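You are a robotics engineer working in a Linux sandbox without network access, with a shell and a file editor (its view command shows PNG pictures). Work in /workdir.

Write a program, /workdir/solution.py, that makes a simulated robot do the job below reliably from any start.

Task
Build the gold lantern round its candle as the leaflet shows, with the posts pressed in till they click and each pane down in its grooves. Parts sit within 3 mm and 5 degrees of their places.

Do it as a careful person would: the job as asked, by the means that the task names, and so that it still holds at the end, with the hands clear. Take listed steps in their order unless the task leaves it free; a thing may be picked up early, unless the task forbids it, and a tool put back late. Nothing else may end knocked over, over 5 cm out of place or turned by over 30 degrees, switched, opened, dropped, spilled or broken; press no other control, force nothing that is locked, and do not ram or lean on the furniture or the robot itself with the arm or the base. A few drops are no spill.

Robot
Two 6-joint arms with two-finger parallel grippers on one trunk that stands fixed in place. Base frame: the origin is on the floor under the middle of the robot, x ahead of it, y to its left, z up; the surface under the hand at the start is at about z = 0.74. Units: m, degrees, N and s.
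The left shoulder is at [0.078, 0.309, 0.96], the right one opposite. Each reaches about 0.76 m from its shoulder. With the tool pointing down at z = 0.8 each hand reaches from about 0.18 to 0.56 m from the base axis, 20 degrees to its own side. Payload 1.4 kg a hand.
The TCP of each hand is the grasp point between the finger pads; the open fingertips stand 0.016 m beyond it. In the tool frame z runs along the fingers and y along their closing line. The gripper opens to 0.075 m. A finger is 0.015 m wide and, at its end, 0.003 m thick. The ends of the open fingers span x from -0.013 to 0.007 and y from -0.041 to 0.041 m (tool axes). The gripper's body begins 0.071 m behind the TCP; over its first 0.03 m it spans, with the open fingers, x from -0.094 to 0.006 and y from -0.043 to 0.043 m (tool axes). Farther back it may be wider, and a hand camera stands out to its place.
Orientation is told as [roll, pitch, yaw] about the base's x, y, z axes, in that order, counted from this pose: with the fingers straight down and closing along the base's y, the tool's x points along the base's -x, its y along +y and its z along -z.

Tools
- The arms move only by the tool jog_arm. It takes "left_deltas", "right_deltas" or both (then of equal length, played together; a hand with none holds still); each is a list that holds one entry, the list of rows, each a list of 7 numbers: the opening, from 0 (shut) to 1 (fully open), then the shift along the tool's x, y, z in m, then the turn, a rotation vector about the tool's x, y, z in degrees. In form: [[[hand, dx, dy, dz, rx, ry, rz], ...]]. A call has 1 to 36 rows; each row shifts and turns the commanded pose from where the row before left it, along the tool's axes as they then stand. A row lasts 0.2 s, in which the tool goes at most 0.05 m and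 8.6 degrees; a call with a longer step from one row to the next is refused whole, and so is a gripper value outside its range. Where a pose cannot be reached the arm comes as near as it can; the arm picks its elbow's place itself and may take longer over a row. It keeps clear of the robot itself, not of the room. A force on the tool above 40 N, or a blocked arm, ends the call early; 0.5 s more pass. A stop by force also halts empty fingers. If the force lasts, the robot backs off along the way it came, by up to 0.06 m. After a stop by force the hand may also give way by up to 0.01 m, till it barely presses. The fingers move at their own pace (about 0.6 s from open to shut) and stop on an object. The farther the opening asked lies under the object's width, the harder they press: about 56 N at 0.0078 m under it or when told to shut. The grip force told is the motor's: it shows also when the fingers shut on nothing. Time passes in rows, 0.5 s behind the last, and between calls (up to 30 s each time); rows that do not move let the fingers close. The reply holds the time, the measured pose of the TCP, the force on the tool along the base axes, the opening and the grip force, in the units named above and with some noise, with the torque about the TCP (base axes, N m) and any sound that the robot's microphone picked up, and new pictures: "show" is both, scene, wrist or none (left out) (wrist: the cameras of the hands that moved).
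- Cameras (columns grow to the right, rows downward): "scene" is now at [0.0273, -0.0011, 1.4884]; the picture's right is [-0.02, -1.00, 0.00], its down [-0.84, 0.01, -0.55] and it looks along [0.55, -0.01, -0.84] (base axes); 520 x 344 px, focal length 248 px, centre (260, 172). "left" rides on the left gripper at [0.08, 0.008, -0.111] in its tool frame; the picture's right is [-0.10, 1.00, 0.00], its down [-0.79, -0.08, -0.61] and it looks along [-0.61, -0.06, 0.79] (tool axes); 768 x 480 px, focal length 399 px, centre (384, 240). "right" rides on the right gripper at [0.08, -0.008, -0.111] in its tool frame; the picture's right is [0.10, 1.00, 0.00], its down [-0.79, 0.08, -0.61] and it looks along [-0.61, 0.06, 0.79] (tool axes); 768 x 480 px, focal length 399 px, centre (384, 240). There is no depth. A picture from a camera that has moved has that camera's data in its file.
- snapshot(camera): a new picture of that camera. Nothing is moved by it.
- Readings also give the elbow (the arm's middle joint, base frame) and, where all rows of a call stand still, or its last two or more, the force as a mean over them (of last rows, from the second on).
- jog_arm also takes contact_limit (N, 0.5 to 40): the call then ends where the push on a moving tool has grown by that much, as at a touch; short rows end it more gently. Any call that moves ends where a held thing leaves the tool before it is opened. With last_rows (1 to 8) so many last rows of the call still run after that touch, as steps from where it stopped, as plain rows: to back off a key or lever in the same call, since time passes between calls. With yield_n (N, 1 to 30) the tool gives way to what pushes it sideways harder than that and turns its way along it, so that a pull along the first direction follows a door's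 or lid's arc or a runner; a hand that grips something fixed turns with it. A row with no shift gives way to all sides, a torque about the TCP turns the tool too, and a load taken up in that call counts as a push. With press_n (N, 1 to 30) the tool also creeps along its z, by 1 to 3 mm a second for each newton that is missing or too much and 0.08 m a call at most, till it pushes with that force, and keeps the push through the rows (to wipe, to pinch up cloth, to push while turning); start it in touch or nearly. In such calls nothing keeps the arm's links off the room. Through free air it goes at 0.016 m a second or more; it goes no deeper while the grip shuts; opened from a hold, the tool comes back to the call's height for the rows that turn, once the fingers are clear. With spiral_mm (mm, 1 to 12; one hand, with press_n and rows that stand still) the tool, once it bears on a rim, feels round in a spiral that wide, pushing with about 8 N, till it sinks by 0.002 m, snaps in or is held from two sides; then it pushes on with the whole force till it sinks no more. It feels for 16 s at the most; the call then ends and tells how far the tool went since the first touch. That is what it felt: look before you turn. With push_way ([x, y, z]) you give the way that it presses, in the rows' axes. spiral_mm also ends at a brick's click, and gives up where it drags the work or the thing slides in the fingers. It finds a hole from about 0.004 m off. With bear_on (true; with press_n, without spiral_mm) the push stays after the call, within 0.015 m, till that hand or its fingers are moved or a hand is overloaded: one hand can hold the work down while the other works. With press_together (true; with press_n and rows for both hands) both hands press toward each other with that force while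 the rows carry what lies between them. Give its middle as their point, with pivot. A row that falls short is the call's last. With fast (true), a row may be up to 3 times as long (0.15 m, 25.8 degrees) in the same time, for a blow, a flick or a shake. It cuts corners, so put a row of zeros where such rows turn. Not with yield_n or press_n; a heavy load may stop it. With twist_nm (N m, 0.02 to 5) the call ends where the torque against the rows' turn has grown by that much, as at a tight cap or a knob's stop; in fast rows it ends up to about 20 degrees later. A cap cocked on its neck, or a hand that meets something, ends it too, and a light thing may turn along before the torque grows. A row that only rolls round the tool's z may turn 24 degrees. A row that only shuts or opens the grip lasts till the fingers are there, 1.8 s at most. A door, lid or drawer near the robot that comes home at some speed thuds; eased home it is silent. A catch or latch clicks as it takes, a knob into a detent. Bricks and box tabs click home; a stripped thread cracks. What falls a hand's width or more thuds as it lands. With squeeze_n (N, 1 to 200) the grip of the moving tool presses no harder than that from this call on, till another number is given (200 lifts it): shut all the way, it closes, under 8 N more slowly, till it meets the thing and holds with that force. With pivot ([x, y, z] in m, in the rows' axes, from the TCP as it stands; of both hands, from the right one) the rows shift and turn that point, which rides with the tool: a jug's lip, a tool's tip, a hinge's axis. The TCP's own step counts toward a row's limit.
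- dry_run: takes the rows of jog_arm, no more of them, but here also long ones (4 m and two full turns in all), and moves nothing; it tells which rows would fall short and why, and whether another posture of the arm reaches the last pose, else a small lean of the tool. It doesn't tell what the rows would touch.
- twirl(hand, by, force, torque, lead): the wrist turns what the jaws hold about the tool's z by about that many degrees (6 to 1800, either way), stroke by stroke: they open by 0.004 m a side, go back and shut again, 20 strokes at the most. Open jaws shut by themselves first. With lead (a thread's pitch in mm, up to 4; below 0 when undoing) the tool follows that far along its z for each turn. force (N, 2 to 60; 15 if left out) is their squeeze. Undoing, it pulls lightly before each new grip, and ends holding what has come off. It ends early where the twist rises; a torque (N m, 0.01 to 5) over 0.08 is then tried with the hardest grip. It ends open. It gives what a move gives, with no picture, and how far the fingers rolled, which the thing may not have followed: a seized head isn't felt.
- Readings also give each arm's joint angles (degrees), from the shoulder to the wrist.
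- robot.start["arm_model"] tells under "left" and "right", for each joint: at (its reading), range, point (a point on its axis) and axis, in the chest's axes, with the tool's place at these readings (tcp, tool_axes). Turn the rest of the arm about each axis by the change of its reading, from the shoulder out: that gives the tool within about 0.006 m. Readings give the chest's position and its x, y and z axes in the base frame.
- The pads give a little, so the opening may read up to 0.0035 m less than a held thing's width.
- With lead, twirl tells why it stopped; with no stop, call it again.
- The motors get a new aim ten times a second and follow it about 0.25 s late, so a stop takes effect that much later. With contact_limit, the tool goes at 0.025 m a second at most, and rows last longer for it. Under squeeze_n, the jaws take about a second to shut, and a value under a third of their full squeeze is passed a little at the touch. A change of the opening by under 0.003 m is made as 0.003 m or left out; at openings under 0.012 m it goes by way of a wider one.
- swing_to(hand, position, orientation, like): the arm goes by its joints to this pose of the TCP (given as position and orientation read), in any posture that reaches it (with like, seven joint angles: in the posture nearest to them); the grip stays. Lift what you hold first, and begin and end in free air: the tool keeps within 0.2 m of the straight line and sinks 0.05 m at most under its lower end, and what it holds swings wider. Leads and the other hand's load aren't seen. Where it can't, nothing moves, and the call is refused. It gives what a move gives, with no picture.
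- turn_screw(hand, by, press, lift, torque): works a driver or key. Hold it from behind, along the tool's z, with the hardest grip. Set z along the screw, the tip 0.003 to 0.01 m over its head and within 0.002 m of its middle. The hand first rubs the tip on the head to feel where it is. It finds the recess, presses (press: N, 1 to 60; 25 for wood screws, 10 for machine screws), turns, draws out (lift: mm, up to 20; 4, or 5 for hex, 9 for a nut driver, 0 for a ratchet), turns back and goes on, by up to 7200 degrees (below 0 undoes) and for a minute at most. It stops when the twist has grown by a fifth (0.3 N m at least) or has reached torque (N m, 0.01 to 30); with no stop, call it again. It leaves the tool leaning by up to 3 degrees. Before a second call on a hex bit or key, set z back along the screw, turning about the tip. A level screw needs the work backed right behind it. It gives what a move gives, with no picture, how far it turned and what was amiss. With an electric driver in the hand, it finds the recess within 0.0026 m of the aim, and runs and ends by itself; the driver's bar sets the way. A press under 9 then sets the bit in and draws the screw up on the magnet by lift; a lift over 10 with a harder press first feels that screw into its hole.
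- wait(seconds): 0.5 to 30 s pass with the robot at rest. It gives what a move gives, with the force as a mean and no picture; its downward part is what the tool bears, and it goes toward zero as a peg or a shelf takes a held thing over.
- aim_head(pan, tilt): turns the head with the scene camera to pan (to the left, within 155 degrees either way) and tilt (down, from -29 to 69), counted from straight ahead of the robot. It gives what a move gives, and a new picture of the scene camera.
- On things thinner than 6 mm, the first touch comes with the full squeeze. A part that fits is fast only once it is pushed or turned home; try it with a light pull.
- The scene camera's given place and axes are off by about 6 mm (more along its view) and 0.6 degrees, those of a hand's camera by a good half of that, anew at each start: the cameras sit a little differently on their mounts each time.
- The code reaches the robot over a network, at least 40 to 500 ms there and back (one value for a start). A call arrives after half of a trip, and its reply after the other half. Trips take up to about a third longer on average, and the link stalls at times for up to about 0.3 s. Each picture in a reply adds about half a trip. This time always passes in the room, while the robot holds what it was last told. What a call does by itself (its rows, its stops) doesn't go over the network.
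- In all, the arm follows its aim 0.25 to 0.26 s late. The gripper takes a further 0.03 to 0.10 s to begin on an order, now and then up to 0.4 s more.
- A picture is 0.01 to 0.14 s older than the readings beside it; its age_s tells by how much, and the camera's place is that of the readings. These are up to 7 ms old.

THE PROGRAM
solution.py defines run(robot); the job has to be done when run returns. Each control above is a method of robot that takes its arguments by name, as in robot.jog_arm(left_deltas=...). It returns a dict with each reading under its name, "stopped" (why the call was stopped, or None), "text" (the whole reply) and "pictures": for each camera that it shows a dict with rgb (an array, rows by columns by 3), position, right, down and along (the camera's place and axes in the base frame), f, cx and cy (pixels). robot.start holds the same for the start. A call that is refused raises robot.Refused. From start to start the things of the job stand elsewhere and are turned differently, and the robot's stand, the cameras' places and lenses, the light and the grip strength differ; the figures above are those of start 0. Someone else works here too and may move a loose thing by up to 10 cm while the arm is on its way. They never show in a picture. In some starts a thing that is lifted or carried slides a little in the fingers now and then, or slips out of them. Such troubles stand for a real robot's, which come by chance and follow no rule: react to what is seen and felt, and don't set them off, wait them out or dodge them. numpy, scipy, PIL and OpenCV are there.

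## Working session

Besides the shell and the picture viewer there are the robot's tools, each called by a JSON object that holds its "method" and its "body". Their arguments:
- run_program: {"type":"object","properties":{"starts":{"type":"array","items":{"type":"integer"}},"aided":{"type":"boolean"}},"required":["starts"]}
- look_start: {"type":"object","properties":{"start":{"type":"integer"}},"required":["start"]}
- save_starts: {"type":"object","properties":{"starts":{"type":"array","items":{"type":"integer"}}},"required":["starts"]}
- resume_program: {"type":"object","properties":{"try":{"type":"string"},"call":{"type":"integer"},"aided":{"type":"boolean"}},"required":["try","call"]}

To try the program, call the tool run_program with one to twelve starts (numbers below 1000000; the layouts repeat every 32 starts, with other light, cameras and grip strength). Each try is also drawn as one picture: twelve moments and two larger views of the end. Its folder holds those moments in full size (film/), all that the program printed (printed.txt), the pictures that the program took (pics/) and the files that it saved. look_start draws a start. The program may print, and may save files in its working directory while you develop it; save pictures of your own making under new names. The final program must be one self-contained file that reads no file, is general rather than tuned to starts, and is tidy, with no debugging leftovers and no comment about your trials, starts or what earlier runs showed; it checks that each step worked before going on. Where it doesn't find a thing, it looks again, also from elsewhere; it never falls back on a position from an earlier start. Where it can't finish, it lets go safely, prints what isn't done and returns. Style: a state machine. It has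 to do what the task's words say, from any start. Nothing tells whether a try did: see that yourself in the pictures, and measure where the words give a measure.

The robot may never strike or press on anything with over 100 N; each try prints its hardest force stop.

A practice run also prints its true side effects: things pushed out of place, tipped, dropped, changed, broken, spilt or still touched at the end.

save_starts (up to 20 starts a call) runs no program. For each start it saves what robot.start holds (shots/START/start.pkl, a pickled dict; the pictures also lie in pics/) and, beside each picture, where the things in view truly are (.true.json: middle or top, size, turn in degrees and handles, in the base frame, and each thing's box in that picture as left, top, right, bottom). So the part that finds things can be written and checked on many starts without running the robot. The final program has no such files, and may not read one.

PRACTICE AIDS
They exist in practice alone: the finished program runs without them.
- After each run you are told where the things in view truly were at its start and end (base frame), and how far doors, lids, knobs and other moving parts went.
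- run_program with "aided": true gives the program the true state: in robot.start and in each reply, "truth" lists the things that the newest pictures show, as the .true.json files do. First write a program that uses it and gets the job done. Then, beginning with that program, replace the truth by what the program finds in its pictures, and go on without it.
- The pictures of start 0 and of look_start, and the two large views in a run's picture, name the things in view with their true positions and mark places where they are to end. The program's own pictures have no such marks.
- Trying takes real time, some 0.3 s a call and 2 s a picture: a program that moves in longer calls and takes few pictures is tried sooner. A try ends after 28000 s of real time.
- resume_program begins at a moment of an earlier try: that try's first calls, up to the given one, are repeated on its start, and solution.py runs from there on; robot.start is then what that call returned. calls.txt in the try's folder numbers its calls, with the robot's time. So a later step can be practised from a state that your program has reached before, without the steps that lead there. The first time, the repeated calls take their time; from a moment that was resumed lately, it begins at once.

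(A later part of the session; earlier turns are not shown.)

```bash
cd /workdir; ls; wc -l src/*.py; ls runs | tail -20; cat dev/mk.sh; cat dev/x_drop.py; cat dev/lg.sh
```

```text
dev
old
pics
runs
shots
solution.py
src
start0
view
    11 src/00_head.py
    90 src/10_geometry.py
    91 src/12_kinematics.py
    78 src/20_shapes_core.py
    21 src/22_gripper.py
    69 src/24_parts.py
   104 src/26_bulk.py
   106 src/28_belief.py
   217 src/30_vision.py
    87 src/32_search.py
   163 src/40_arm.py
    86 src/44_route.py
   190 src/48_bench.py
   235 src/52_plan.py
   271 src/56_skills.py
   156 src/58_hunt.py
   253 src/60_machine.py
  2228 total
022_start30
022_start4
022_start5
022_start9
023_start12
023_start14
023_start17
023_start2
023_start21
023_start26
023_start28
023_start4
023_start5
023_start9
024_start17
024_start5
025_start0
025_start7
026_start3
026_start7
#!/bin/bash
# mk.sh [extra files]: build solution.py with the harness
cd /workdir; cat src/*.py dev/tail.py "$@" > solution.py; python -c "import ast;ast.parse(open('solution.py').read())"
DROPS={'candle':[.3],'post':[.6,None,None,.9,None,None,1.,None,.0,None,.45],'roof':[.85]}
#!/bin/bash
# lg.sh run_start from to [grep -v pattern]
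r=${1%_*}; s=${1#*_}; s=${s#start}; [ "$r" = "$1" ] && s='*'
f=$(ls -d /workdir/runs/$(printf %03d $((10#$r)))_start$s/log.txt)
awk -v a=$2 -v b=$3 '{if ($0 ~ /^ *[0-9]+ (t|LOOK)/) n=$1; if (n>=a && n<=b) print}' $f | grep -Ev "${4:-xxxx}" | sed 's/  */ /g; s/rows sum//; s/\[ /[/g; s/ \]/]/g' | cut -c1-${5:-200}
```

```bash
cd /workdir; cat src/00_head.py src/10_geometry.py src/12_kinematics.py src/20_shapes_core.py src/22_gripper.py src/24_parts.py
```

```text
import contextlib
import itertools

import cv2
import numpy as np
from scipy.sparse.csgraph import dijkstra
from scipy.spatial import ConvexHull
from scipy.spatial.transform import Rotation

TABLE = 0.74

# --------------------------------------------------------------------------
# Rigid geometry. Poses are 4 x 4 matrices in metres; angles are in degrees.
# --------------------------------------------------------------------------
X, Y, Z = np.eye(3)


def rot(vector):
    """Rotation matrix of a rotation vector in degrees."""
    return cv2.Rodrigues(np.radians(np.asarray(vector, float)))[0]


def rotvec(R):
    return Rotation.from_matrix(R).as_rotvec(degrees=True)


def pose(R=np.eye(3), t=(0, 0, 0)):
    T = np.eye(4)
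    T[:3, :3], T[:3, 3] = R, t
    return T


def shift(x=0.0, y=0.0, z=0.0):
    return pose(t=(x, y, z))


def spin(degrees):
    return pose(rot(Z * degrees))


def inv(T):
    return pose(T[:3, :3].T, -T[:3, :3].T @ T[:3, 3])


def carry(T, points):
    return np.asarray(points, float) @ T[:3, :3].T + T[:3, 3]


def nudge(x):
    """Small pose from three shifts in mm and three turns in degrees."""
    return pose(rot(x[3:6]), np.asarray(x[:3], float) / 1000)


def offset(T):
    """The inverse of nudge."""
    return np.r_[T[:3, 3] * 1000, rotvec(T[:3, :3])]


def about(point, T):
    """The motion T, done with its origin at a point."""
    return pose(t=point) @ T @ pose(t=-np.asarray(point))


def standing(x, y, yaw, z):
    return pose(rot(Z * yaw), (x, y, z))


def yaw_of(T):
    return np.degrees(np.arctan2(T[1, 0], T[0, 0]))


def lean_of(T):
    return np.degrees(np.arccos(np.clip(T[2, 2], -1, 1)))


def bearing(v):
    return np.degrees(np.arctan2(v[1], v[0]))


def heading(degrees):
    return rot(Z * degrees)[:, 0]


def wrap(degrees, period=360.0):
    return (degrees + period / 2) % period - period / 2


def norm(v):
    return float(np.linalg.norm(v))


def unit(v):
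    return np.asarray(v, float) / norm(v)


def blend(A, B, part):
    """The pose that lies a part of the straight way from A to B."""
    turn = rotvec(A[:3, :3].T @ B[:3, :3])
    return pose(A[:3, :3] @ rot(turn * part), A[:3, 3] + (B[:3, 3] - A[:3, 3]) * part)


# --------------------------------------------------------------------------
# The arms' kinematics, for many postures at once
# --------------------------------------------------------------------------
SIDES = {"left": 1, "right": -1}
DOWN = pose(np.diag([-1.0, 1, -1]))
JOINT_LOW = np.array([-148, -88, 20, -88, 2, -118.0])
JOINT_HIGH = np.array([173, 118, 175, 88, 178, 118.0])
JOINT_AXES = (2, 1, 1, 1, 0, 2)
UPPER_ARM, FOREARM, ELBOW_OFFSET, WRIST_LINK = 0.264, 0.245, 0.06, 0.074
HAND_TO_TCP = shift(-0.044, 0, -0.1663) @ DOWN


def arm_foot(side):
    return np.array([0.06, 0.3 * SIDES[side], 0.96])


def tool_pose(point, yaw, tilt=0.0):
    """Fingers down, then tilted to point along the heading yaw."""
    return pose(rot(Z * yaw) @ rot(-Y * tilt), point) @ DOWN


def turns(axis, degrees):
    T = np.tile(np.eye(4), (len(degrees), 1, 1))
    a, b = (axis + 1) % 3, (axis + 2) % 3
    T[:, a, a] = T[:, b, b] = np.cos(np.radians(degrees))
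    T[:, b, a] = np.sin(np.radians(degrees))
    T[:, a, b] = -T[:, b, a]
    return T


def joint_signs(side):
    s = SIDES[side]
    return np.array([-s, 1, 1, 1, s, s])


def arm_frames(side, q):
    """The frames of the six joints and of the tool, for each row of q."""
    angles = (np.atleast_2d(q) - [0, 0, 0, 180, 90, 0]) * joint_signs(side)
    links = (pose(t=arm_foot(side)), shift(0.02), shift(z=UPPER_ARM), shift(-ELBOW_OFFSET, 0, FOREARM),
             shift(z=-WRIST_LINK), np.eye(4))
    frames = [np.eye(4)]
    for link, axis, angle in zip(links, JOINT_AXES, angles.T):
        frames.append(frames[-1] @ link @ turns(axis, angle))
    return np.stack(frames[1:] + [frames[-1] @ HAND_TO_TCP], 1)


def joint_angles(side, tools):
    """Joint angles for tool poses; out of reach, those of the stretched arm."""
    s, hands = SIDES[side], np.reshape(tools, (-1, 4, 4)) @ inv(HAND_TO_TCP)
    w = hands[:, :3, 3] - arm_foot(side)
    swing = np.degrees(np.arctan2(w[:, 1], w[:, 0]))
    hands = turns(2, -swing) @ hands
    pitch = np.arctan2(hands[:, 0, 2], hands[:, 2, 2])
    sideways = -np.degrees(np.arcsin(np.clip(hands[:, 1, 2], -1, 1)))
    out = np.hypot(w[:, 0], w[:, 1]) - 0.02 + WRIST_LINK * np.sin(pitch)
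    up = w[:, 2] + WRIST_LINK * np.cos(pitch)
    lower = np.hypot(FOREARM, ELBOW_OFFSET)
    bend = np.arccos(np.clip((out ** 2 + up ** 2 - UPPER_ARM ** 2 - lower ** 2) / (2 * UPPER_ARM * lower), -1, 1))
    shoulder = np.degrees(np.arctan2(out, up) - np.arctan2(lower * np.sin(bend), UPPER_ARM + lower * np.cos(bend)))
    elbow = np.degrees(bend + np.arctan2(ELBOW_OFFSET, FOREARM))
    hands = turns(0, -sideways) @ turns(1, -np.degrees(pitch)) @ hands
    roll = np.degrees(np.arctan2(hands[:, 1, 0], hands[:, 0, 0]))
    wrist = wrap(np.degrees(pitch) - shoulder - elbow + 180)
    return np.stack([-s * swing, shoulder, elbow, wrist, 90 + s * sideways, s * roll], 1)


def joint_room(q):
    """Degrees left to the nearest joint limit."""
    return np.minimum(q - JOINT_LOW, JOINT_HIGH - q).min(-1)


def outreach(frames):
    """How far the wrist is in front of the first joint's axis. Near that axis the posture is ambiguous."""
    return ((frames[:, 5, :3, 3] - frames[:, 0, :3, 3]) * frames[:, 0, :3, 0]).sum(1)


def joint_torques(side, frames, points, force):
    """What a force at a point asks of each joint, in N m."""
    axes = np.stack([frames[:, joint, :3, axis] for joint, axis in enumerate(JOINT_AXES)], 1)
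    return (axes * np.cross(points[:, None] - frames[:, :6, :3, 3], force)).sum(2) * joint_signs(side)


def weight_torques(side, q):
    """Roughly what the arm's own weight asks of each joint."""
    frames = arm_frames(side, q)
    places = frames[:, :, :3, 3]
    masses = ((1, 1.0, (places[:, 1] + places[:, 2]) / 2), (2, 1.0, (places[:, 2] + places[:, 3]) / 2),
              (3, 0.45, places[:, 4]), (5, 0.9, places[:, 5] - 0.056 * frames[:, 5, :3, 2]))
    return sum(joint_torques(side, frames, at, -9.8 * mass * Z) * (np.arange(6) <= link) for link, mass, at in masses)


# --------------------------------------------------------------------------
# Shapes: convex solids that hide things, and edges that show in pictures
# --------------------------------------------------------------------------
def hull(points):
    """A convex solid, as the planes round some points given in mm."""
    planes = ConvexHull(np.asarray(points, float) / 1000).equations
    return planes[np.unique(planes.round(4), axis=0, return_index=True)[1]]


def corners(half_x, half_y, z, x=0.0, y=0.0):
    return [(x + a * half_x, y + b * half_y, z) for a, b in ((-1, -1), (1, -1), (1, 1), (-1, 1))]


def block(half_x, half_y, low, high, x=0.0, y=0.0):
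    return hull(corners(half_x, half_y, low, x, y) + corners(half_x, half_y, high, x, y))


def round_points(radius, z, count):
    angles = np.linspace(0, 2 * np.pi, count, endpoint=False)
    return np.stack([radius * np.cos(angles), radius * np.sin(angles), np.full(count, float(z))], 1)


def cylinder(radius, low, high):
    return hull(np.vstack([round_points(radius, z, 16) for z in (low, high)]))


def line(a, b, step=4.0, trim=1.5):
    """Edge samples (point, direction) between two points given in mm."""
    a, b = np.asarray(a, float), np.asarray(b, float)
    length, way = norm(b - a), unit(b - a)
    trim = min(trim, length / 4)
    places = np.linspace(trim, length - trim, max(2, int(round(length / step))))
    return np.hstack([(a + way * places[:, None]) / 1000, np.tile(way, (len(places), 1))])


def outline(points, step=4.0):
    return np.vstack([line(a, b, step) for a, b in zip(points, list(points[1:]) + [points[0]])])


def box_edges(half_x, half_y, low, high, step):
    bottom, top = corners(half_x, half_y, low), corners(half_x, half_y, high)
    return [outline(bottom, step), outline(top, step)] + [line(a, b, step) for a, b in zip(bottom, top)]


def circle(radius, z, count):
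    points = round_points(radius, z, count)
    return np.hstack([points / 1000, np.cross(Z, points) / radius])


def turned(edges, degrees):
    R = rot(Z * degrees)
    return np.hstack([edges[:, :3] @ R.T, edges[:, 3:] @ R.T])


def fourfold(edges):
    return np.vstack([turned(edges, 90 * k) for k in range(4)])


def flanks(radius, low, high, eye, step=3.0):
    """The two lines along which the eye sees an upright cylinder end."""
    spread = np.degrees(np.arccos(min(1.0, radius / 1000 / norm(eye[:2]))))
    feet = [heading(bearing(eye) + side * spread) * radius for side in (-1, 1)]
    return np.vstack([line(foot + Z * low, foot + Z * high, step) for foot in feet])


class Shape:
    """extra(eye) gives the edges that depend on the viewpoint. A warm shape
    is redder than whatever is usually behind it. Of a faint one, only the
    outline is sure to show."""

    def __init__(self, solids, edges=(), extra=None, warm=False, faint=False):
        self.solids, self.extra, self.warm, self.faint = list(solids), extra, warm, faint
        self.edges = np.vstack(list(edges)) if len(edges) else np.zeros((0, 6))

    def edges_from(self, eye):
        return self.edges if self.extra is None else np.vstack([self.edges, self.extra(eye)])


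def gripper_shape(side, opening):
    """A gripper in its tool frame. The left one mirrors the right one."""
    half, mirror = opening * 500, 1 if side == "right" else -1
    solids, edges = [block(50, 45, -101, -69, x=-44), block(4, 30, -70, -61, 1, -mirror * (half - 5))], []
    for sign in (-1, 1):
        def at(x, y, z):
            return x, sign * (y + half), z
        root = [at(6.8, 7.6, -12), at(6.8, 0.5, -12), at(-28, 0.6, -12), at(-28, 7.6, -12)]
        solids.append(hull(root + [at(x, y, 15.5) for x in (6.8, -4.6) for y in (0, 2.7)]))
        solids.append(hull(root + [at(x, y, z) for x in (6.8, -62) for y in (3, 25) for z in (-51, -68)]))
        edges += [line(at(6.8, 2.65, 15.2), at(6.8, 7.6, -12), 2.8),
                  line(at(6.8, 7.6, -12), at(6.8, 22.7, -48), 3),
                  line(at(-4.6, 0, 15.2), at(-18.2, 0.1, 0), 2.4),
                  line(at(-18.2, 0.1, 0), at(-40.2, 1.6, -25), 3.5),
                  line(at(6.8, 0.5, 15.2), at(6.8, 2.2, 15.2), 0.5, 0.2),
                  line(at(6.8, 0, 15.2), at(-4.6, 0, 15.2), 3.3)]
    if opening > 0.05:
        edges.append(line((4.3, mirror * (28 - half), -61.3), (4.3, mirror * (14 - half), -61.3), 1.5))
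    return Shape(solids), Shape([], edges)



def base_shape():
    side = [line((-63, 63, 19.8), (63, 63, 19.8), 4.5), line((-67.6, 67.6, 1.3), (67.6, 67.6, 1.3), 6),
            line((63, 63, 6), (63, 63, 19.8)), outline(corners(6.35, 6.35, 20, 48, 48), 3)]
    rings = [circle(24.85, 29, 36), circle(22.3, 29, 36), circle(24.9, 20, 36)]
    solids = [block(67.6, 67.6, 1, 5), block(63, 63, 5, 19.8), cylinder(24.85, 20, 29)]
    return Shape(solids, [fourfold(np.vstack(side))] + rings, warm=True)


def post_shape():
    """Its origin is at the shoulder, where the tenon begins."""
    low, high, top = (corners(r, r, z, 5.75, 5.75) for r, z in ((3.25, 0), (3.25, 116), (2, 120)))
    ribs = [hull(np.array(low + high + top) @ rot(Z * 90 * k)) for k in range(4)]
    side = [line(low[k], high[k], 8, 3) for k in (1, 2, 3)]
    side += [line(a, b, 9, 1) for a, b in ((top[1], top[2]), (top[2], top[3]), (low[1], low[2]), (low[2], low[3]),
                                          (high[2], top[2]), ((-2.5, 5, 120), (2.5, 5, 120)))]
    side += [line((6, 6, -1), (6, 6, -10), 2.5), line((-4.2, 4.2, -13), (4.2, 4.2, -13), 2.5)]
    tenon = hull(corners(6, 6, 0) + corners(6, 6, -10) + corners(4.2, 4.2, -13))
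    return Shape(ribs + [block(5, 5, 0, 120), tenon], [fourfold(np.vstack(side))], warm=True)


def pane_shape():
    """Its origin is at the middle of its lower edge, which runs along x."""
    def node(i, j):
        return 35.3 * i, 0, 3.2 + 37 * j
    wires = [line(node(i, 0), node(i, 3), 7, 4) for i in (-1, 1)]
    wires += [line(node(-1, j), node(1, j), 7, 4) for j in (0, 3)]
    wires += [line(node(i + 0.5, j + 0.5), node(i + a, j + b), 20, 7)
              for i in (-1, 0) for j in range(3) for a in (0, 1) for b in (0, 1)]
    wires = np.vstack(wires)

    def wire_flanks(eye):
        way = np.cross(wires[:, 3:], eye - wires[:, :3])
        way = np.hstack([way / np.linalg.norm(way, axis=1)[:, None] * 0.00115, 0 * way])
        near = wires + [0, np.sign(eye[1]) * 0.0021, 0, 0, 0, 0]
        facing = abs(unit(eye - [0, 0, 0.06])[1]) > 0.2
        return np.vstack([near + way, near - way]) if facing else np.zeros((0, 6))
    return Shape([block(42.4, 2, 0, 117)], box_edges(42.4, 2, 0, 117, 4.5), wire_flanks)


def roof_shape():
    levels = [(63.1, 0), (63.6, 10.6), (30, 24), (10.9, 40)]
    side = [line((-a, a, z), (a, a, z), 5) for a, z in levels]
    side += [line((a, a, z), (b, b, w)) for (a, z), (b, w) in zip(levels, levels[1:])]
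    rings = [corners(a, a, z) for a, z in levels]
    ball = np.vstack([round_points(13.6 * np.cos(k), 58.7 + 13.6 * np.sin(k), 8) for k in (-1.2, -0.4, 0.4, 1.2)])

    def ball_outline(eye):
        centre = Z * 0.0587
        way = unit(eye - centre)
        across = unit(np.cross(way, Z))
        R, ring = np.stack([across, np.cross(way, across), way]), circle(14.1, 0, 20)
        return np.hstack([ring[:, :3] @ R + centre, ring[:, 3:] @ R])
    solids = [hull(rings[0] + rings[1] + rings[2]), hull(rings[2] + rings[3]), hull(ball)]
    return Shape(solids, [fourfold(np.vstack(side))], ball_outline, warm=True, faint=True)


def candle_shape():
    return Shape([cylinder(20, 0, 61.5), cylinder(3.5, 61.5, 80)], [circle(20, 0, 36), circle(20, 61.5, 36)],
                 lambda eye: np.vstack([flanks(20, 0, 61.5, eye), flanks(3, 63, 77, eye, 1.5)]))


def block_shape(half_x, half_y, height):
    return Shape([block(half_x, half_y, 0, height)], box_edges(half_x, half_y, 0, height, 6), warm=True)


SHAPES = {"base": base_shape(), "post": post_shape(), "pane": pane_shape(), "roof": roof_shape(),
          "candle": candle_shape(), "post block": block_shape(115, 28, 19.7),
          "pane block": block_shape(55, 95, 25.7)}
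```

```bash
cd /workdir; cat src/26_bulk.py src/28_belief.py src/30_vision.py src/32_search.py
```

```text
# --------------------------------------------------------------------------
# Bulk, for keeping clear: boxes for what stands, balls for what moves
# --------------------------------------------------------------------------
def lattice(xs, ys, zs):
    return np.array(list(itertools.product(xs, ys, zs)), float)


def border(half_x, half_y, z, step):
    points = corners(half_x, half_y, z)
    return np.vstack([line(a, b, step, 0)[:-1, :3] for a, b in zip(points, points[1:] + points[:1])]) * 1000


def balls(*groups):
    """Rows of centre and radius in m, from groups of (points, radius) in mm."""
    return np.vstack([np.c_[np.reshape(points, (-1, 3)), np.full(np.size(points) // 3, r)] for points, r in groups]) / 1000


# Half length, half width, bottom, top and corner radius, in mm.
BOXES = {"base": [(68, 68, 0, 5, 0), (65, 65, 5, 20, 0), (25, 25, 20, 29, 25)],
         "candle": [(20, 20, 0, 62, 20), (4, 4, 62, 80, 4)],
         "post": [(9, 9, -13, 120, 0)],
         "pane": [(42.5, 2, 0, 117, 0)],
         "roof": [(63.5, 63.5, 0, 12, 0), (48, 48, 12, 22, 0), (28, 28, 22, 31, 0), (16, 16, 31, 41, 0),
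                  (13, 13, 41, 72, 13)],
         "post block": [(115, 28, 0, 20, 0)],
         "pane block": [(55, 95, 0, 26, 0)],
         "platform": [(160, 440, 0, 45, 0), (35, 40, 45, 700, 30)]}
BALLS = {"base": balls((border(58, 58, 10, 17), 10)),
         "candle": balls((lattice([0], [0], (20, 45, 60)), 20), (round_points(16, 4, 8), 4)),
         "post": balls((lattice([0], [0], range(8, 115, 15)), 12), ((0, 0, -6), 7)),
         "pane": balls((border(40, 56, 0, 12)[:, [0, 2, 1]] + [0, 0, 58.5], 2.5),
                       (lattice((-20, 0, 20), [0], (20, 45, 70)), 2.5)),
         "roof": balls((border(57, 57, 6, 15), 6), (lattice((-30, 0, 30), (-30, 0, 30), [12]), 12)),
         "post block": balls((border(105, 18, 10, 18), 10)),
         "pane block": balls((border(42, 82, 13, 20), 13))}
PLATFORM = shift(z=0.85)
PLATFORM_SHAPE = Shape([block(150, 440, -100, 12)])
HAND_BALLS = balls((lattice((-79, -56, -33, -9), (-30, 0, 30), [-86]), 19), (lattice([-44], [0], (-120, -160)), 36),
                   ((84, 0, -122), 30), ((45, 0, -128), 20), ((12, 0, -122), 20))
FINGER_BALLS = balls(([(5.2, 1.4, 14), (-3.4, 1.4, 14)], 1.6), (lattice((4.5, -3, -11), [2.2], [5]), 2.4),
                     (lattice((3.8, -7, -18), [3], [-4]), 3.2), (lattice((3, -10, -24), [4], [-13]), 4.2),
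                     (lattice((0, -16, -33), [7], [-25]), 7), (lattice((-3, -22, -42), [11], [-40]), 10),
                     (lattice((-6, -28, -50), [14], [-56]), 13))
LIMB_BALLS = {1: balls((lattice([0], [0], (70, 135, 200)), 42)),
              2: balls(((0, 0, 0), 55), (lattice([-60], [0], (45, 95, 145, 195, 245)), 38)),
              3: balls(((0, 0, -65), 42))}
LIMB_SHAPES = {1: Shape([block(40, 40, 0, 290)]), 2: Shape([block(36, 36, -10, 275, x=-55)]),
               3: Shape([block(40, 36, -105, 30)]),
               6: Shape([block(34, 34, -195, -101, x=-44), block(50, 24, -145, -113, x=58)])}


def moved_balls(T, rows):
    """Balls carried by one pose or by many."""
    centres = rows[:, :3] @ np.swapaxes(T[..., :3, :3], -1, -2) + T[..., None, :3, 3]
    return np.concatenate([centres, np.broadcast_to(rows[:, 3:], centres.shape[:-1] + (1,))], -1)


def arm_balls(frames, opening, load=()):
    """The balls of an arm in many postures; load is given in the tool's frame."""
    finger = FINGER_BALLS + [0, opening / 2, 0, 0]
    hand = np.vstack([HAND_BALLS, finger, finger * [1, -1, 1, 1], *load])
    return np.concatenate([moved_balls(frames[:, link], rows) for link, rows in [*LIMB_BALLS.items(), (6, hand)]], 1)


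def self_gaps(side, rows):
    """How far the hand, among an arm's balls, is from that arm's foot and upper arm."""
    hand = rows[..., sum(map(len, LIMB_BALLS.values())):, :]
    foot = np.broadcast_to(np.c_[arm_foot(side) - np.outer((0, 0.05), Z), (0.06, 0.06)], rows.shape[:-2] + (2, 4))
    near = np.concatenate([foot, rows[..., :len(LIMB_BALLS[1]), :]], -2)
    spans = np.linalg.norm(hand[..., :, None, :3] - near[..., None, :, :3], axis=-1)
    return (spans - hand[..., :, None, 3] - near[..., None, :, 3]).min((-1, -2)) - 0.008


def shunned(rows):
    """An arm's balls as the other arm has to treat them: fewer, and larger."""
    rows = rows.reshape(-1, 4)
    return rows[(rows[:, 3] > 0.0095) | (rows[:, 3] < 0.002)] + [0, 0, 0, 0.024]


class Obstacles:
    """The table, the robot's platform, things given as (kind, pose), and balls.
    For the arm of a given side, its own body counts too."""

    def __init__(self, things, other_balls=(), table=True, side=None):
        self.things, self.balls = [("platform", PLATFORM)] + list(things), other_balls
        self.floor, self.side = TABLE if table else 0.0, side

    def gaps(self, rows):
        """The least gap for each set of balls."""
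        centres, radii = rows[..., :3], rows[..., 3]
        gaps = centres[..., 2] - self.floor
        for kind, T in self.things:
            local = (centres - T[:3, 3]) @ T[:3, :3] * 1000
            for half_x, half_y, low, high, radius in BOXES[kind]:
                x, y = np.abs(local[..., 0]) - half_x + radius, np.abs(local[..., 1]) - half_y + radius
                flat = np.hypot(np.maximum(x, 0), np.maximum(y, 0)) + np.minimum(np.maximum(x, y), 0) - radius
                up = np.abs(local[..., 2] - (low + high) / 2) - (high - low) / 2
                gap = np.hypot(np.maximum(flat, 0), np.maximum(up, 0)) + np.minimum(np.maximum(flat, up), 0)
                gaps = np.minimum(gaps, gap / 1000)
        for ball in self.balls:
            gaps = np.minimum(gaps, np.sqrt(((centres - ball[:3]) ** 2).sum(-1)) - ball[3])
        return np.minimum((gaps - radii).min(-1), self_gaps(self.side, rows) if self.side else 1.0)


# --------------------------------------------------------------------------
# What is believed about the places of cameras, hands and things
# --------------------------------------------------------------------------
def doubt(across, up, tilt, yaw):
    """Standard deviations, in mm and degrees, of a nudge."""
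    return np.array([across, across, up, tilt, tilt, yaw], float)


class Belief:
    """All estimated values, with their joint covariance."""

    def __init__(self):
        self.x, self.covariance = np.zeros(0), np.zeros((0, 0))

    def add(self, sigma):
        slots = slice(len(self.x), len(self.x) + len(sigma))
        self.x = np.pad(self.x, (0, len(sigma)))
        self.covariance = np.pad(self.covariance, (0, len(sigma)))
        self.loosen(slots, sigma)
        return slots

    def loosen(self, slots, sigma, keep=1.0):
        """Keep a part of what is known of some values, and add doubt."""
        self.x[slots] *= keep
        self.covariance[slots] *= keep
        self.covariance[:, slots] *= keep
        self.covariance[slots, slots] += np.diag(np.square(sigma))

    def expect_small(self, slope, sigma):
        """Take it that slope @ x is zero, give or take sigma."""
        cross = self.covariance @ slope.T
        self.covariance -= cross @ np.linalg.solve(slope @ cross + sigma ** 2 * np.eye(len(slope)), cross.T)

    def save(self):
        return self.x.copy(), self.covariance.copy()

    def restore(self, saved):
        self.x, self.covariance = saved[0].copy(), saved[1].copy()


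class Room:
    """The frame in which all poses are finally given."""

    def pose(self):
        return np.eye(4)

    def slope(self):
        return 0.0

    def loosen(self, sigma):
        pass


ROOM = Room()


class Node:
    """Something whose pose, relative to a parent, is estimated."""

    def __init__(self, belief, sigma, local=np.eye(4)):
        self.belief, self.slots = belief, belief.add(sigma)
        self.parent, self.local, self.pivot = ROOM, local, np.eye(4)

    def relative(self, x):
        return self.local @ self.pivot @ nudge(x) @ inv(self.pivot)

    def pose(self):
        return self.parent.pose() @ self.relative(self.belief.x[self.slots])

    def point(self):
        return self.pose()[:3, 3]

    def slope(self):
        """The twist (m, radians, about the room's origin) for a unit change of each value."""
        x = self.belief.x[self.slots]
        above, slope = self.parent.pose(), np.zeros((6, len(self.belief.x))) + self.parent.slope()
        back = inv(above @ self.relative(x))
        for k, step in enumerate(np.eye(len(x)) * 1e-4):
            D = (above @ self.relative(x + step) @ back - np.eye(4)) * 1e4
            slope[:, self.slots.start + k] = [*D[:3, 3], D[2, 1], D[0, 2], D[1, 0]]
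        return slope

    def loosen(self, sigma):
        self.belief.loosen(self.slots, sigma)


class Thing(Node):
    def __init__(self, belief, kind, shape=None):
        super().__init__(belief, np.zeros(6))
        self.kind, self.shape = kind, shape or SHAPES[kind]
        self.known, self.sigma, self.misses = False, np.zeros(6), 0

    def put(self, parent, local, sigma, pivot=np.eye(4)):
        """Begin anew from this pose. The doubt applies in the frame pivot, given in the thing's."""
        self.parent, self.local, self.sigma, self.pivot, self.known = parent, local, sigma, pivot, True
        self.belief.loosen(self.slots, sigma, keep=0.0)

    def lose(self):
        """Give it up for lost, keeping only its last pose."""
        self.put(ROOM, self.pose(), np.zeros(6))
        self.known, self.misses = False, 2

    def placed(self):
        return self.known and (not isinstance(self.parent, Thing) or self.parent.placed())


# --------------------------------------------------------------------------
# Pictures, and fitting the edges of known shapes to them
# --------------------------------------------------------------------------
class View:
    """A picture, and the node that stands for its camera."""

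    def __init__(self, picture, camera, noise=1.5):
        self.camera, self.noise = camera, noise
        self.f = float(picture["f"])
        self.centre = np.array([picture["cx"], picture["cy"]], float) - 0.5
        self.size = np.array(picture["rgb"].shape[1::-1])
        r, g, b = cv2.split(cv2.GaussianBlur(picture["rgb"].astype(np.float32), (0, 0), 0.7))
        grey = (r + g + b) / 3
        self.channels = cv2.merge([grey, 1.2 * (r - b), 1.2 * (r + b - 2 * g)])
        r, g, b = np.log(r + 12), np.log(g + 12), np.log(b + 12)
        self.tints = cv2.merge([r - b, r + b - 2 * g, np.log(grey + 12)])

    def pixels(self, points):
        """Pixels of points given in the camera's frame."""
        return points[..., :2] / np.maximum(points[..., 2:], 1e-3) * self.f + self.centre

    def rays(self, pixels):
        """Directions, in the camera's frame, through pixels."""
        flat = (np.asarray(pixels, float) - self.centre) / self.f
        return np.concatenate([flat, np.ones_like(flat[..., :1])], -1)

    def inside(self, pixels, margin=0):
        return np.all((pixels >= margin) & (pixels <= self.size - 1 - margin), -1)


def camera_pose(picture):
    axes = np.array([picture["right"], picture["down"], picture["along"]], float).T
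    return pose(Rotation.from_matrix(axes).as_matrix(), picture["position"])


def sample(image, pixels):
    """Values of an image at a two-dimensional array of pixels."""
    pixels = np.asarray(pixels, np.float32)
    return cv2.remap(image, pixels[..., 0], pixels[..., 1], cv2.INTER_LINEAR,
                     borderMode=cv2.BORDER_REPLICATE)


def first_hit(solids, eye, points, grow):
    """At what part of the way from the eye to each point it first meets a convex solid
    that is grown by a margin; 1 if it meets none."""
    first = np.ones(len(points))
    for planes in solids:
        at_eye = planes[:, :3] @ eye + planes[:, 3] - grow
        at_point = points @ planes[:, :3].T + planes[:, 3] - grow
        slope = at_point - at_eye
        cross = -at_eye / np.where(np.abs(slope) < 1e-12, 1e-12, slope)
        enter = np.where(slope < 0, cross, 0).max(1)
        leave = np.where(slope >= 0, cross, 1).min(1)
        first = np.where((enter > 0) & (enter < np.minimum(leave, first)), enter, first)
    return first


def hidden_by(screens, eye, points):
    """Which points are hidden by screens, each a shape, its pose and a margin."""
    hidden = np.zeros(len(points), bool)
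    for shape, T, margin in screens:
        back = inv(T)
        hidden[~hidden] = first_hit(shape.solids, carry(back, eye), carry(back, points[~hidden]), margin) < 1
    return hidden


def visible_edges(view, things, screens):
    """The edge samples that a view should show, no closer than three pixels:
    their points and directions in the room, and the numbers of their things."""
    camera = view.camera.pose()
    eye, back = camera[:3, 3], inv(camera)
    poses = [thing.pose() for thing in things]
    found = [np.zeros((0, 7))]
    for number, (thing, T) in enumerate(zip(things, poses)):
        own_eye = carry(inv(T), eye)
        edges = thing.shape.edges_from(own_eye)
        seen = carry(back @ T, edges[:, :3])
        edges = edges[(seen[:, 2] > 0.02) & view.inside(view.pixels(seen), 3)]
        edges = edges[first_hit(thing.shape.solids, own_eye, edges[:, :3], -0.0003) == 1]
        found.append(np.c_[carry(T, edges[:, :3]), edges[:, 3:] @ T[:3, :3].T, np.full(len(edges), number)])
    found = np.vstack(found)
    found = found[~hidden_by(screens, eye, found[:, :3])]
    for number, (thing, T) in enumerate(zip(things, poses)):
        found = found[(found[:, 6] == number) | ~hidden_by([(thing.shape, T, -0.0002)], eye, found[:, :3])]
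    cells = view.pixels(carry(back, found[:, :3])) // 3
    found = found[np.sort(np.unique(cells @ [1, 1000], return_index=True)[1])]
    return found[:, :3], found[:, 3:6], found[:, 6].astype(int)


class Samples:
    """A view's edge samples: pixels, normals, and how far each moves along its
    normal for a unit change of each estimated value."""

    def __init__(self, view, things, screens, slopes):
        points, ways, self.numbers = visible_edges(view, things, screens)
        camera = view.camera.pose()
        seen = carry(inv(camera), points)
        self.view, self.pixels = view, view.pixels(seen)
        along = view.pixels(seen + ways @ camera[:3, :3] * 1e-4) - self.pixels
        self.normals = along[:, ::-1] * [1, -1] / (np.linalg.norm(along, axis=1)[:, None] + 1e-9)
        push = np.c_[self.normals, -(self.normals * seen[:, :2]).sum(1) / seen[:, 2]] * view.f / seen[:, 2:]
        push = push @ camera[:3, :3].T
        wrench = np.c_[push, np.cross(points, push)]
        self.slope, self.signs = -wrench @ slopes[view.camera], np.zeros(len(points))
        for number in np.unique(self.numbers):
            own, thing = self.numbers == number, things[number]
            self.slope[own] += wrench[own] @ slopes[thing]
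            if thing.shape.warm:
                behind = [carry(camera, view.rays(self.pixels[own] + self.normals[own] * k) * (seen[own, 2:] + 0.3))
                          for k in (-2, 2)]
                covered = [hidden_by([(thing.shape, thing.pose(), 0)], camera[:3, 3], far) for far in behind]
                self.signs[own] = covered[0] * 1.0 - covered[1]

    def profiles(self, reach):
        """Edge strength along each normal. A sign tells that the colour gets less
        warm along the normal, as it does from gold to the background."""
        steps = np.arange(-reach - 1, reach + 2)
        track = self.pixels[:, None] + self.normals[:, None] * steps[None, :, None]
        along = self.normals[:, None, ::-1] * [1.5, -1.5]
        values = sum(sample(self.view.channels, track + along * k) for k in (-1, 0, 1)) / 3
        change = values[:, 2:] - values[:, :-2]
        size = np.linalg.norm(change, axis=2)
        agree = -change[..., 1] / (size + 1e-6) * self.signs[:, None]
        strength = size / (cv2.blur(values[..., 0], (9, 1))[:, 1:-1] + 25)
        strength *= np.where(self.signs[:, None] != 0, np.clip(0.55 + agree, 0.15, 1.3), 1)
        return strength * self.view.inside(track[:, 1:-1], 1)


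def nearest_peaks(strength, spread):
    """For each sample and each offset: the best edge nearby and its weight."""
    n, width = strength.shape
    left, mid, right = strength[:, :-2], strength[:, 1:-1], strength[:, 2:]
    is_peak = (mid > left) & (mid >= right) & (mid > 0.035)
    fine = 0.5 * (left - right) / np.minimum(left - 2 * mid + right, -1e-6)
    steps = np.arange(width) - width // 2
    places = steps[1:-1] + np.clip(fine, -0.5, 0.5)
    weights = np.where(is_peak, mid ** 2 / (mid ** 2 + 0.10 ** 2), 0)
    best = np.argsort(-weights, 1)[:, :8]
    places, weights = np.take_along_axis(places, best, 1), np.take_along_axis(weights, best, 1)
    near = weights[:, None] / (1 + ((places[:, None] - steps[None, :, None]) / spread) ** 2)
    pick = near.argmax(2)
    return np.take_along_axis(places, pick, 1), np.take_along_axis(weights, pick, 1)


def best_step(J, strength, noise, used, tries, spreads):
    """The step, in standard deviations, that lays the samples on the strongest
    edges, tried from many random beginnings. used is the step already taken."""
    reach, size, rows = strength.shape[1] // 2, J.shape[1], np.arange(len(J))
    outer = (J[:, :, None] * J[:, None, :]).reshape(len(J), -1)
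    steps = np.random.default_rng(0).normal(size=(tries, size)) - used
    steps *= np.minimum(1, 0.6 * reach / (np.sqrt(((steps @ J.T) ** 2).mean(1)) + 1e-9))[:, None]
    steps[0] = 0
    for spread in spreads:
        places, weights = nearest_peaks(strength, spread)
        for _ in range(4):
            at = steps @ J.T
            index = np.clip(np.rint(at).astype(int) + reach, 0, 2 * reach)
            aim, weight = places[rows, index], weights[rows, index]
            near = 1 / (1 + ((aim - at) / spread) ** 2)
            trust = weight * near ** 2 / noise ** 2
            H = (trust @ outer).reshape(-1, size, size) + np.eye(size)
            steps = np.linalg.solve(H, ((trust * aim) @ J - used)[..., None])[..., 0]
        scores = (weight * near).sum(1) - ((used + steps) ** 2).sum(1)
        order = np.argsort(-scores)
        steps, best = steps[order[:len(order) // 3 + 1]], order[0]
    return steps[0], H[best], (np.abs(aim - at)[best] < 1.3) & (weight[best] > 0.2)


class Fit:
    """For each thing, which of its edge samples in view met an edge."""

    def __init__(self, met):
        self.met = met

    def count(self, thing):
        return len(self.met.get(thing, ()))

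    def share(self, *things):
        met = np.concatenate([self.met.get(thing, ()) for thing in things or self.met] + [()])
        return float(met.mean()) if len(met) else 0.0


def fit_edges(belief, views, things, screens):
    """Change the belief so that the things' edges lie on those in the pictures.
    screens() gives what else hides them."""
    prior = belief.x.copy()
    values, vectors = np.linalg.eigh(belief.covariance)
    root = vectors * np.sqrt(np.maximum(values, 0))
    used = np.zeros(len(prior))
    slopes = {node: node.slope() @ root for node in things + [view.camera for view in views]}
    for stage, spreads in enumerate(((5, 3, 1.5), (2, 1.2), (1.0,))):
        groups = [Samples(view, things, screens(), slopes) for view in views]
        groups = [group for group in groups if len(group.pixels)]
        if not groups:
            return Fit({})
        J = np.vstack([group.slope for group in groups])
        ways = np.linalg.eigh(J.T @ J)[1][:, ::-1]
        effects = np.abs(J @ ways).max(0)
        reach, tries, keep = 6, 1, effects >= min(0.03, effects.max())
        if stage == 0:
            range_px = np.percentile(np.linalg.norm(J, axis=1), 90)
            reach, tries = int(np.clip(3 * range_px + 3, 6, 60)), int(np.clip(3 * range_px ** 2, 12, 400))
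            keep = effects >= min(max(0.7, np.sort(effects)[-min(18, len(effects))]), effects.max())
        ways = ways[:, keep]
        strength = np.vstack([group.profiles(reach) for group in groups])
        noise = np.concatenate([np.full(len(group.pixels), group.view.noise) for group in groups])
        step, H, met = best_step(J @ ways, strength, noise, used @ ways, tries, spreads)
        used += ways @ step
        belief.x = prior + root @ used
    learnt = root @ ways
    belief.covariance = belief.covariance - learnt @ (np.eye(len(H)) - np.linalg.inv(H)) @ learnt.T
    numbers = np.concatenate([group.numbers for group in groups])
    outlines = np.concatenate([group.signs != 0 for group in groups])
    return Fit({thing: met[(numbers == number) & (outlines | (not thing.shape.faint))]
                for number, thing in enumerate(things)})


# --------------------------------------------------------------------------
# Searching the whole table for a thing by its colours
# --------------------------------------------------------------------------
CELL = 0.004
SEARCH_X, SEARCH_Y = np.arange(0.05, 0.98, CELL), np.arange(-0.74, 0.74, CELL)


def ramp(values, zero, one):
    return np.clip((values - zero) / (one - zero), 0, 1)


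def colour_maps(view):
    """How gold, wooden, pink or cream each pixel is, judged against the table."""
    spots = np.array([(x, y, TABLE) for x in np.arange(0.26, 0.62, 0.01) for y in np.arange(-0.4, 0.4, 0.01)])
    pixels = view.pixels(carry(inv(view.camera.pose()), spots))
    pixels = pixels[view.inside(pixels)]
    tints = sample(view.tints, pixels[None])[0] if len(pixels) > 50 else view.tints[::9, ::9].reshape(-1, 3)
    tints = tints[tints[:, 2] >= np.percentile(tints[:, 2], 90) - 0.9]
    table = np.median(tints[tints[:, 0] <= np.median(tints[:, 0])], 0)
    warm, rosy, light = cv2.split(view.tints - table)
    gold = ramp(rosy, -0.15, -0.3) * ramp(warm, 0.35, 0.6)
    pink = ramp(rosy, 0.0, 0.08) * ramp(warm, 0.12, 0.28)
    wood = ramp(warm, 0.28, 0.42) * (1 - gold) * (1 - pink)
    cream = ramp(light, 0.15, 0.4) * ramp(warm, 0.08, 0.16) * ramp(warm, 0.5, 0.35)
    bare = ramp(np.abs(warm), 0.25, 0.15) * ramp(light, -0.9, -0.6)
    wax = ramp(light, -0.4, 0.0) * ramp(warm, 0.08, 0.16) * ramp(warm, 0.5, 0.35) * (1 - pink)
    return {"gold": gold, "pink": pink, "wood": wood, "cream": cream, "wax": wax, "trellis": np.maximum(pink, gold / 2),
            "tinted": ramp(warm, 0.15, 0.35), "bare": bare}


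def table_edge(view):
    """How near the robot the table is seen to reach."""
    xs, ys = np.arange(0.36, 0.19, -0.003), np.arange(-0.4, 0.4, 0.005)
    spots = lattice(xs, ys, [TABLE]).reshape(len(xs), -1, 3)
    bare = sample(colour_maps(view)["bare"], view.pixels(carry(inv(view.camera.pose()), spots))).mean(1)
    return xs[np.append(bare[:-1] > 0.2, False).argmin()]


def colour_pattern(kind):
    """Groups of points (mm) on and round a thing, each with a colour and a
    weight, which is negative where that colour should not be."""
    ball = lattice((-6, 6), (-6, 6), (58,))
    if kind == "base":
        return [("gold", 0.5, border(56, 56, 20, 28)), ("gold", 0.5, lattice((-30, 0, 30), (-30, 0, 30), (20,))),
                ("gold", -0.7, border(78, 78, 10, 30)), ("pink", -1.0, ball)]
    if kind == "roof":
        return [("gold", 0.6, border(54, 54, 12, 27)), ("pink", 0.4, ball), ("gold", -0.7, border(74, 74, 5, 30))]
    if kind == "candle":
        return [("cream", 1.0, np.vstack([round_points(11, z, 6) for z in (40, 60)])),
                ("cream", -1.0, round_points(45, 40, 16))]
    if kind == "post":
        return [("gold", 1.0, lattice((0,), (0,), range(0, 121, 12))),
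                ("gold", -0.9, lattice((-20, 20), (-20, 20), range(0, 121, 24)))]
    if kind == "pane":
        return [("pink", 1.0, lattice((-30, -10, 10, 30), (0,), range(12, 110, 19))),
                ("tinted", -0.7, lattice((-55, 55), (0,), range(0, 121, 24))),
                ("tinted", -0.3, lattice((-30, 0, 30), (0,), (-12, 130)))]
    half_x, half_y, height = {"post block": (115, 28, 20), "pane block": (55, 95, 26)}[kind]
    return [("tinted", 0.5, border(half_x - 8, half_y - 8, height, 25)),
            ("wood", 0.5, border(half_x - 8, half_y - 8, height, 25)),
            ("wood", -0.7, border(half_x + 12, half_y + 12, height / 2, 25))]


def colour_search(view, pattern, yaws, count):
    """The likeliest places on the table for a pattern: (score, x, y, yaw)."""
    maps, back, layers = colour_maps(view), inv(view.camera.pose()), {}
    grid = np.stack(np.meshgrid(SEARCH_X, SEARCH_Y, [TABLE], indexing="ij"), -1)[:, :, 0]
    pad = int(0.15 / CELL)
    rows, columns = len(SEARCH_X) - 2 * pad, len(SEARCH_Y) - 2 * pad
    scores = np.zeros((len(yaws), rows, columns), np.float32)
    for colour, weight, points in pattern:
        for point in points:
            key = colour, round(point[2] / 5) * 0.005
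            if key not in layers:
                pixels = view.pixels(carry(back, grid + Z * key[1]))
                layers[key] = (sample(maps[colour], pixels) * view.inside(pixels)).astype(np.float32)
            for score, yaw in zip(scores, yaws):
                i, j = np.clip(np.rint((rot(Z * yaw) @ point)[:2] / 1000 / CELL).astype(int), -pad, pad) + pad
                score += layers[key][i:i + rows, j:j + columns] * (weight / len(points))
    found = []
    for _ in range(count):
        k, i, j = np.unravel_index(scores.argmax(), scores.shape)
        found.append((float(scores[k, i, j]), SEARCH_X[i + pad], SEARCH_Y[j + pad], yaws[k]))
        scores[:, max(i - 10, 0):i + 11, max(j - 10, 0):j + 11] = -1
    return found
```

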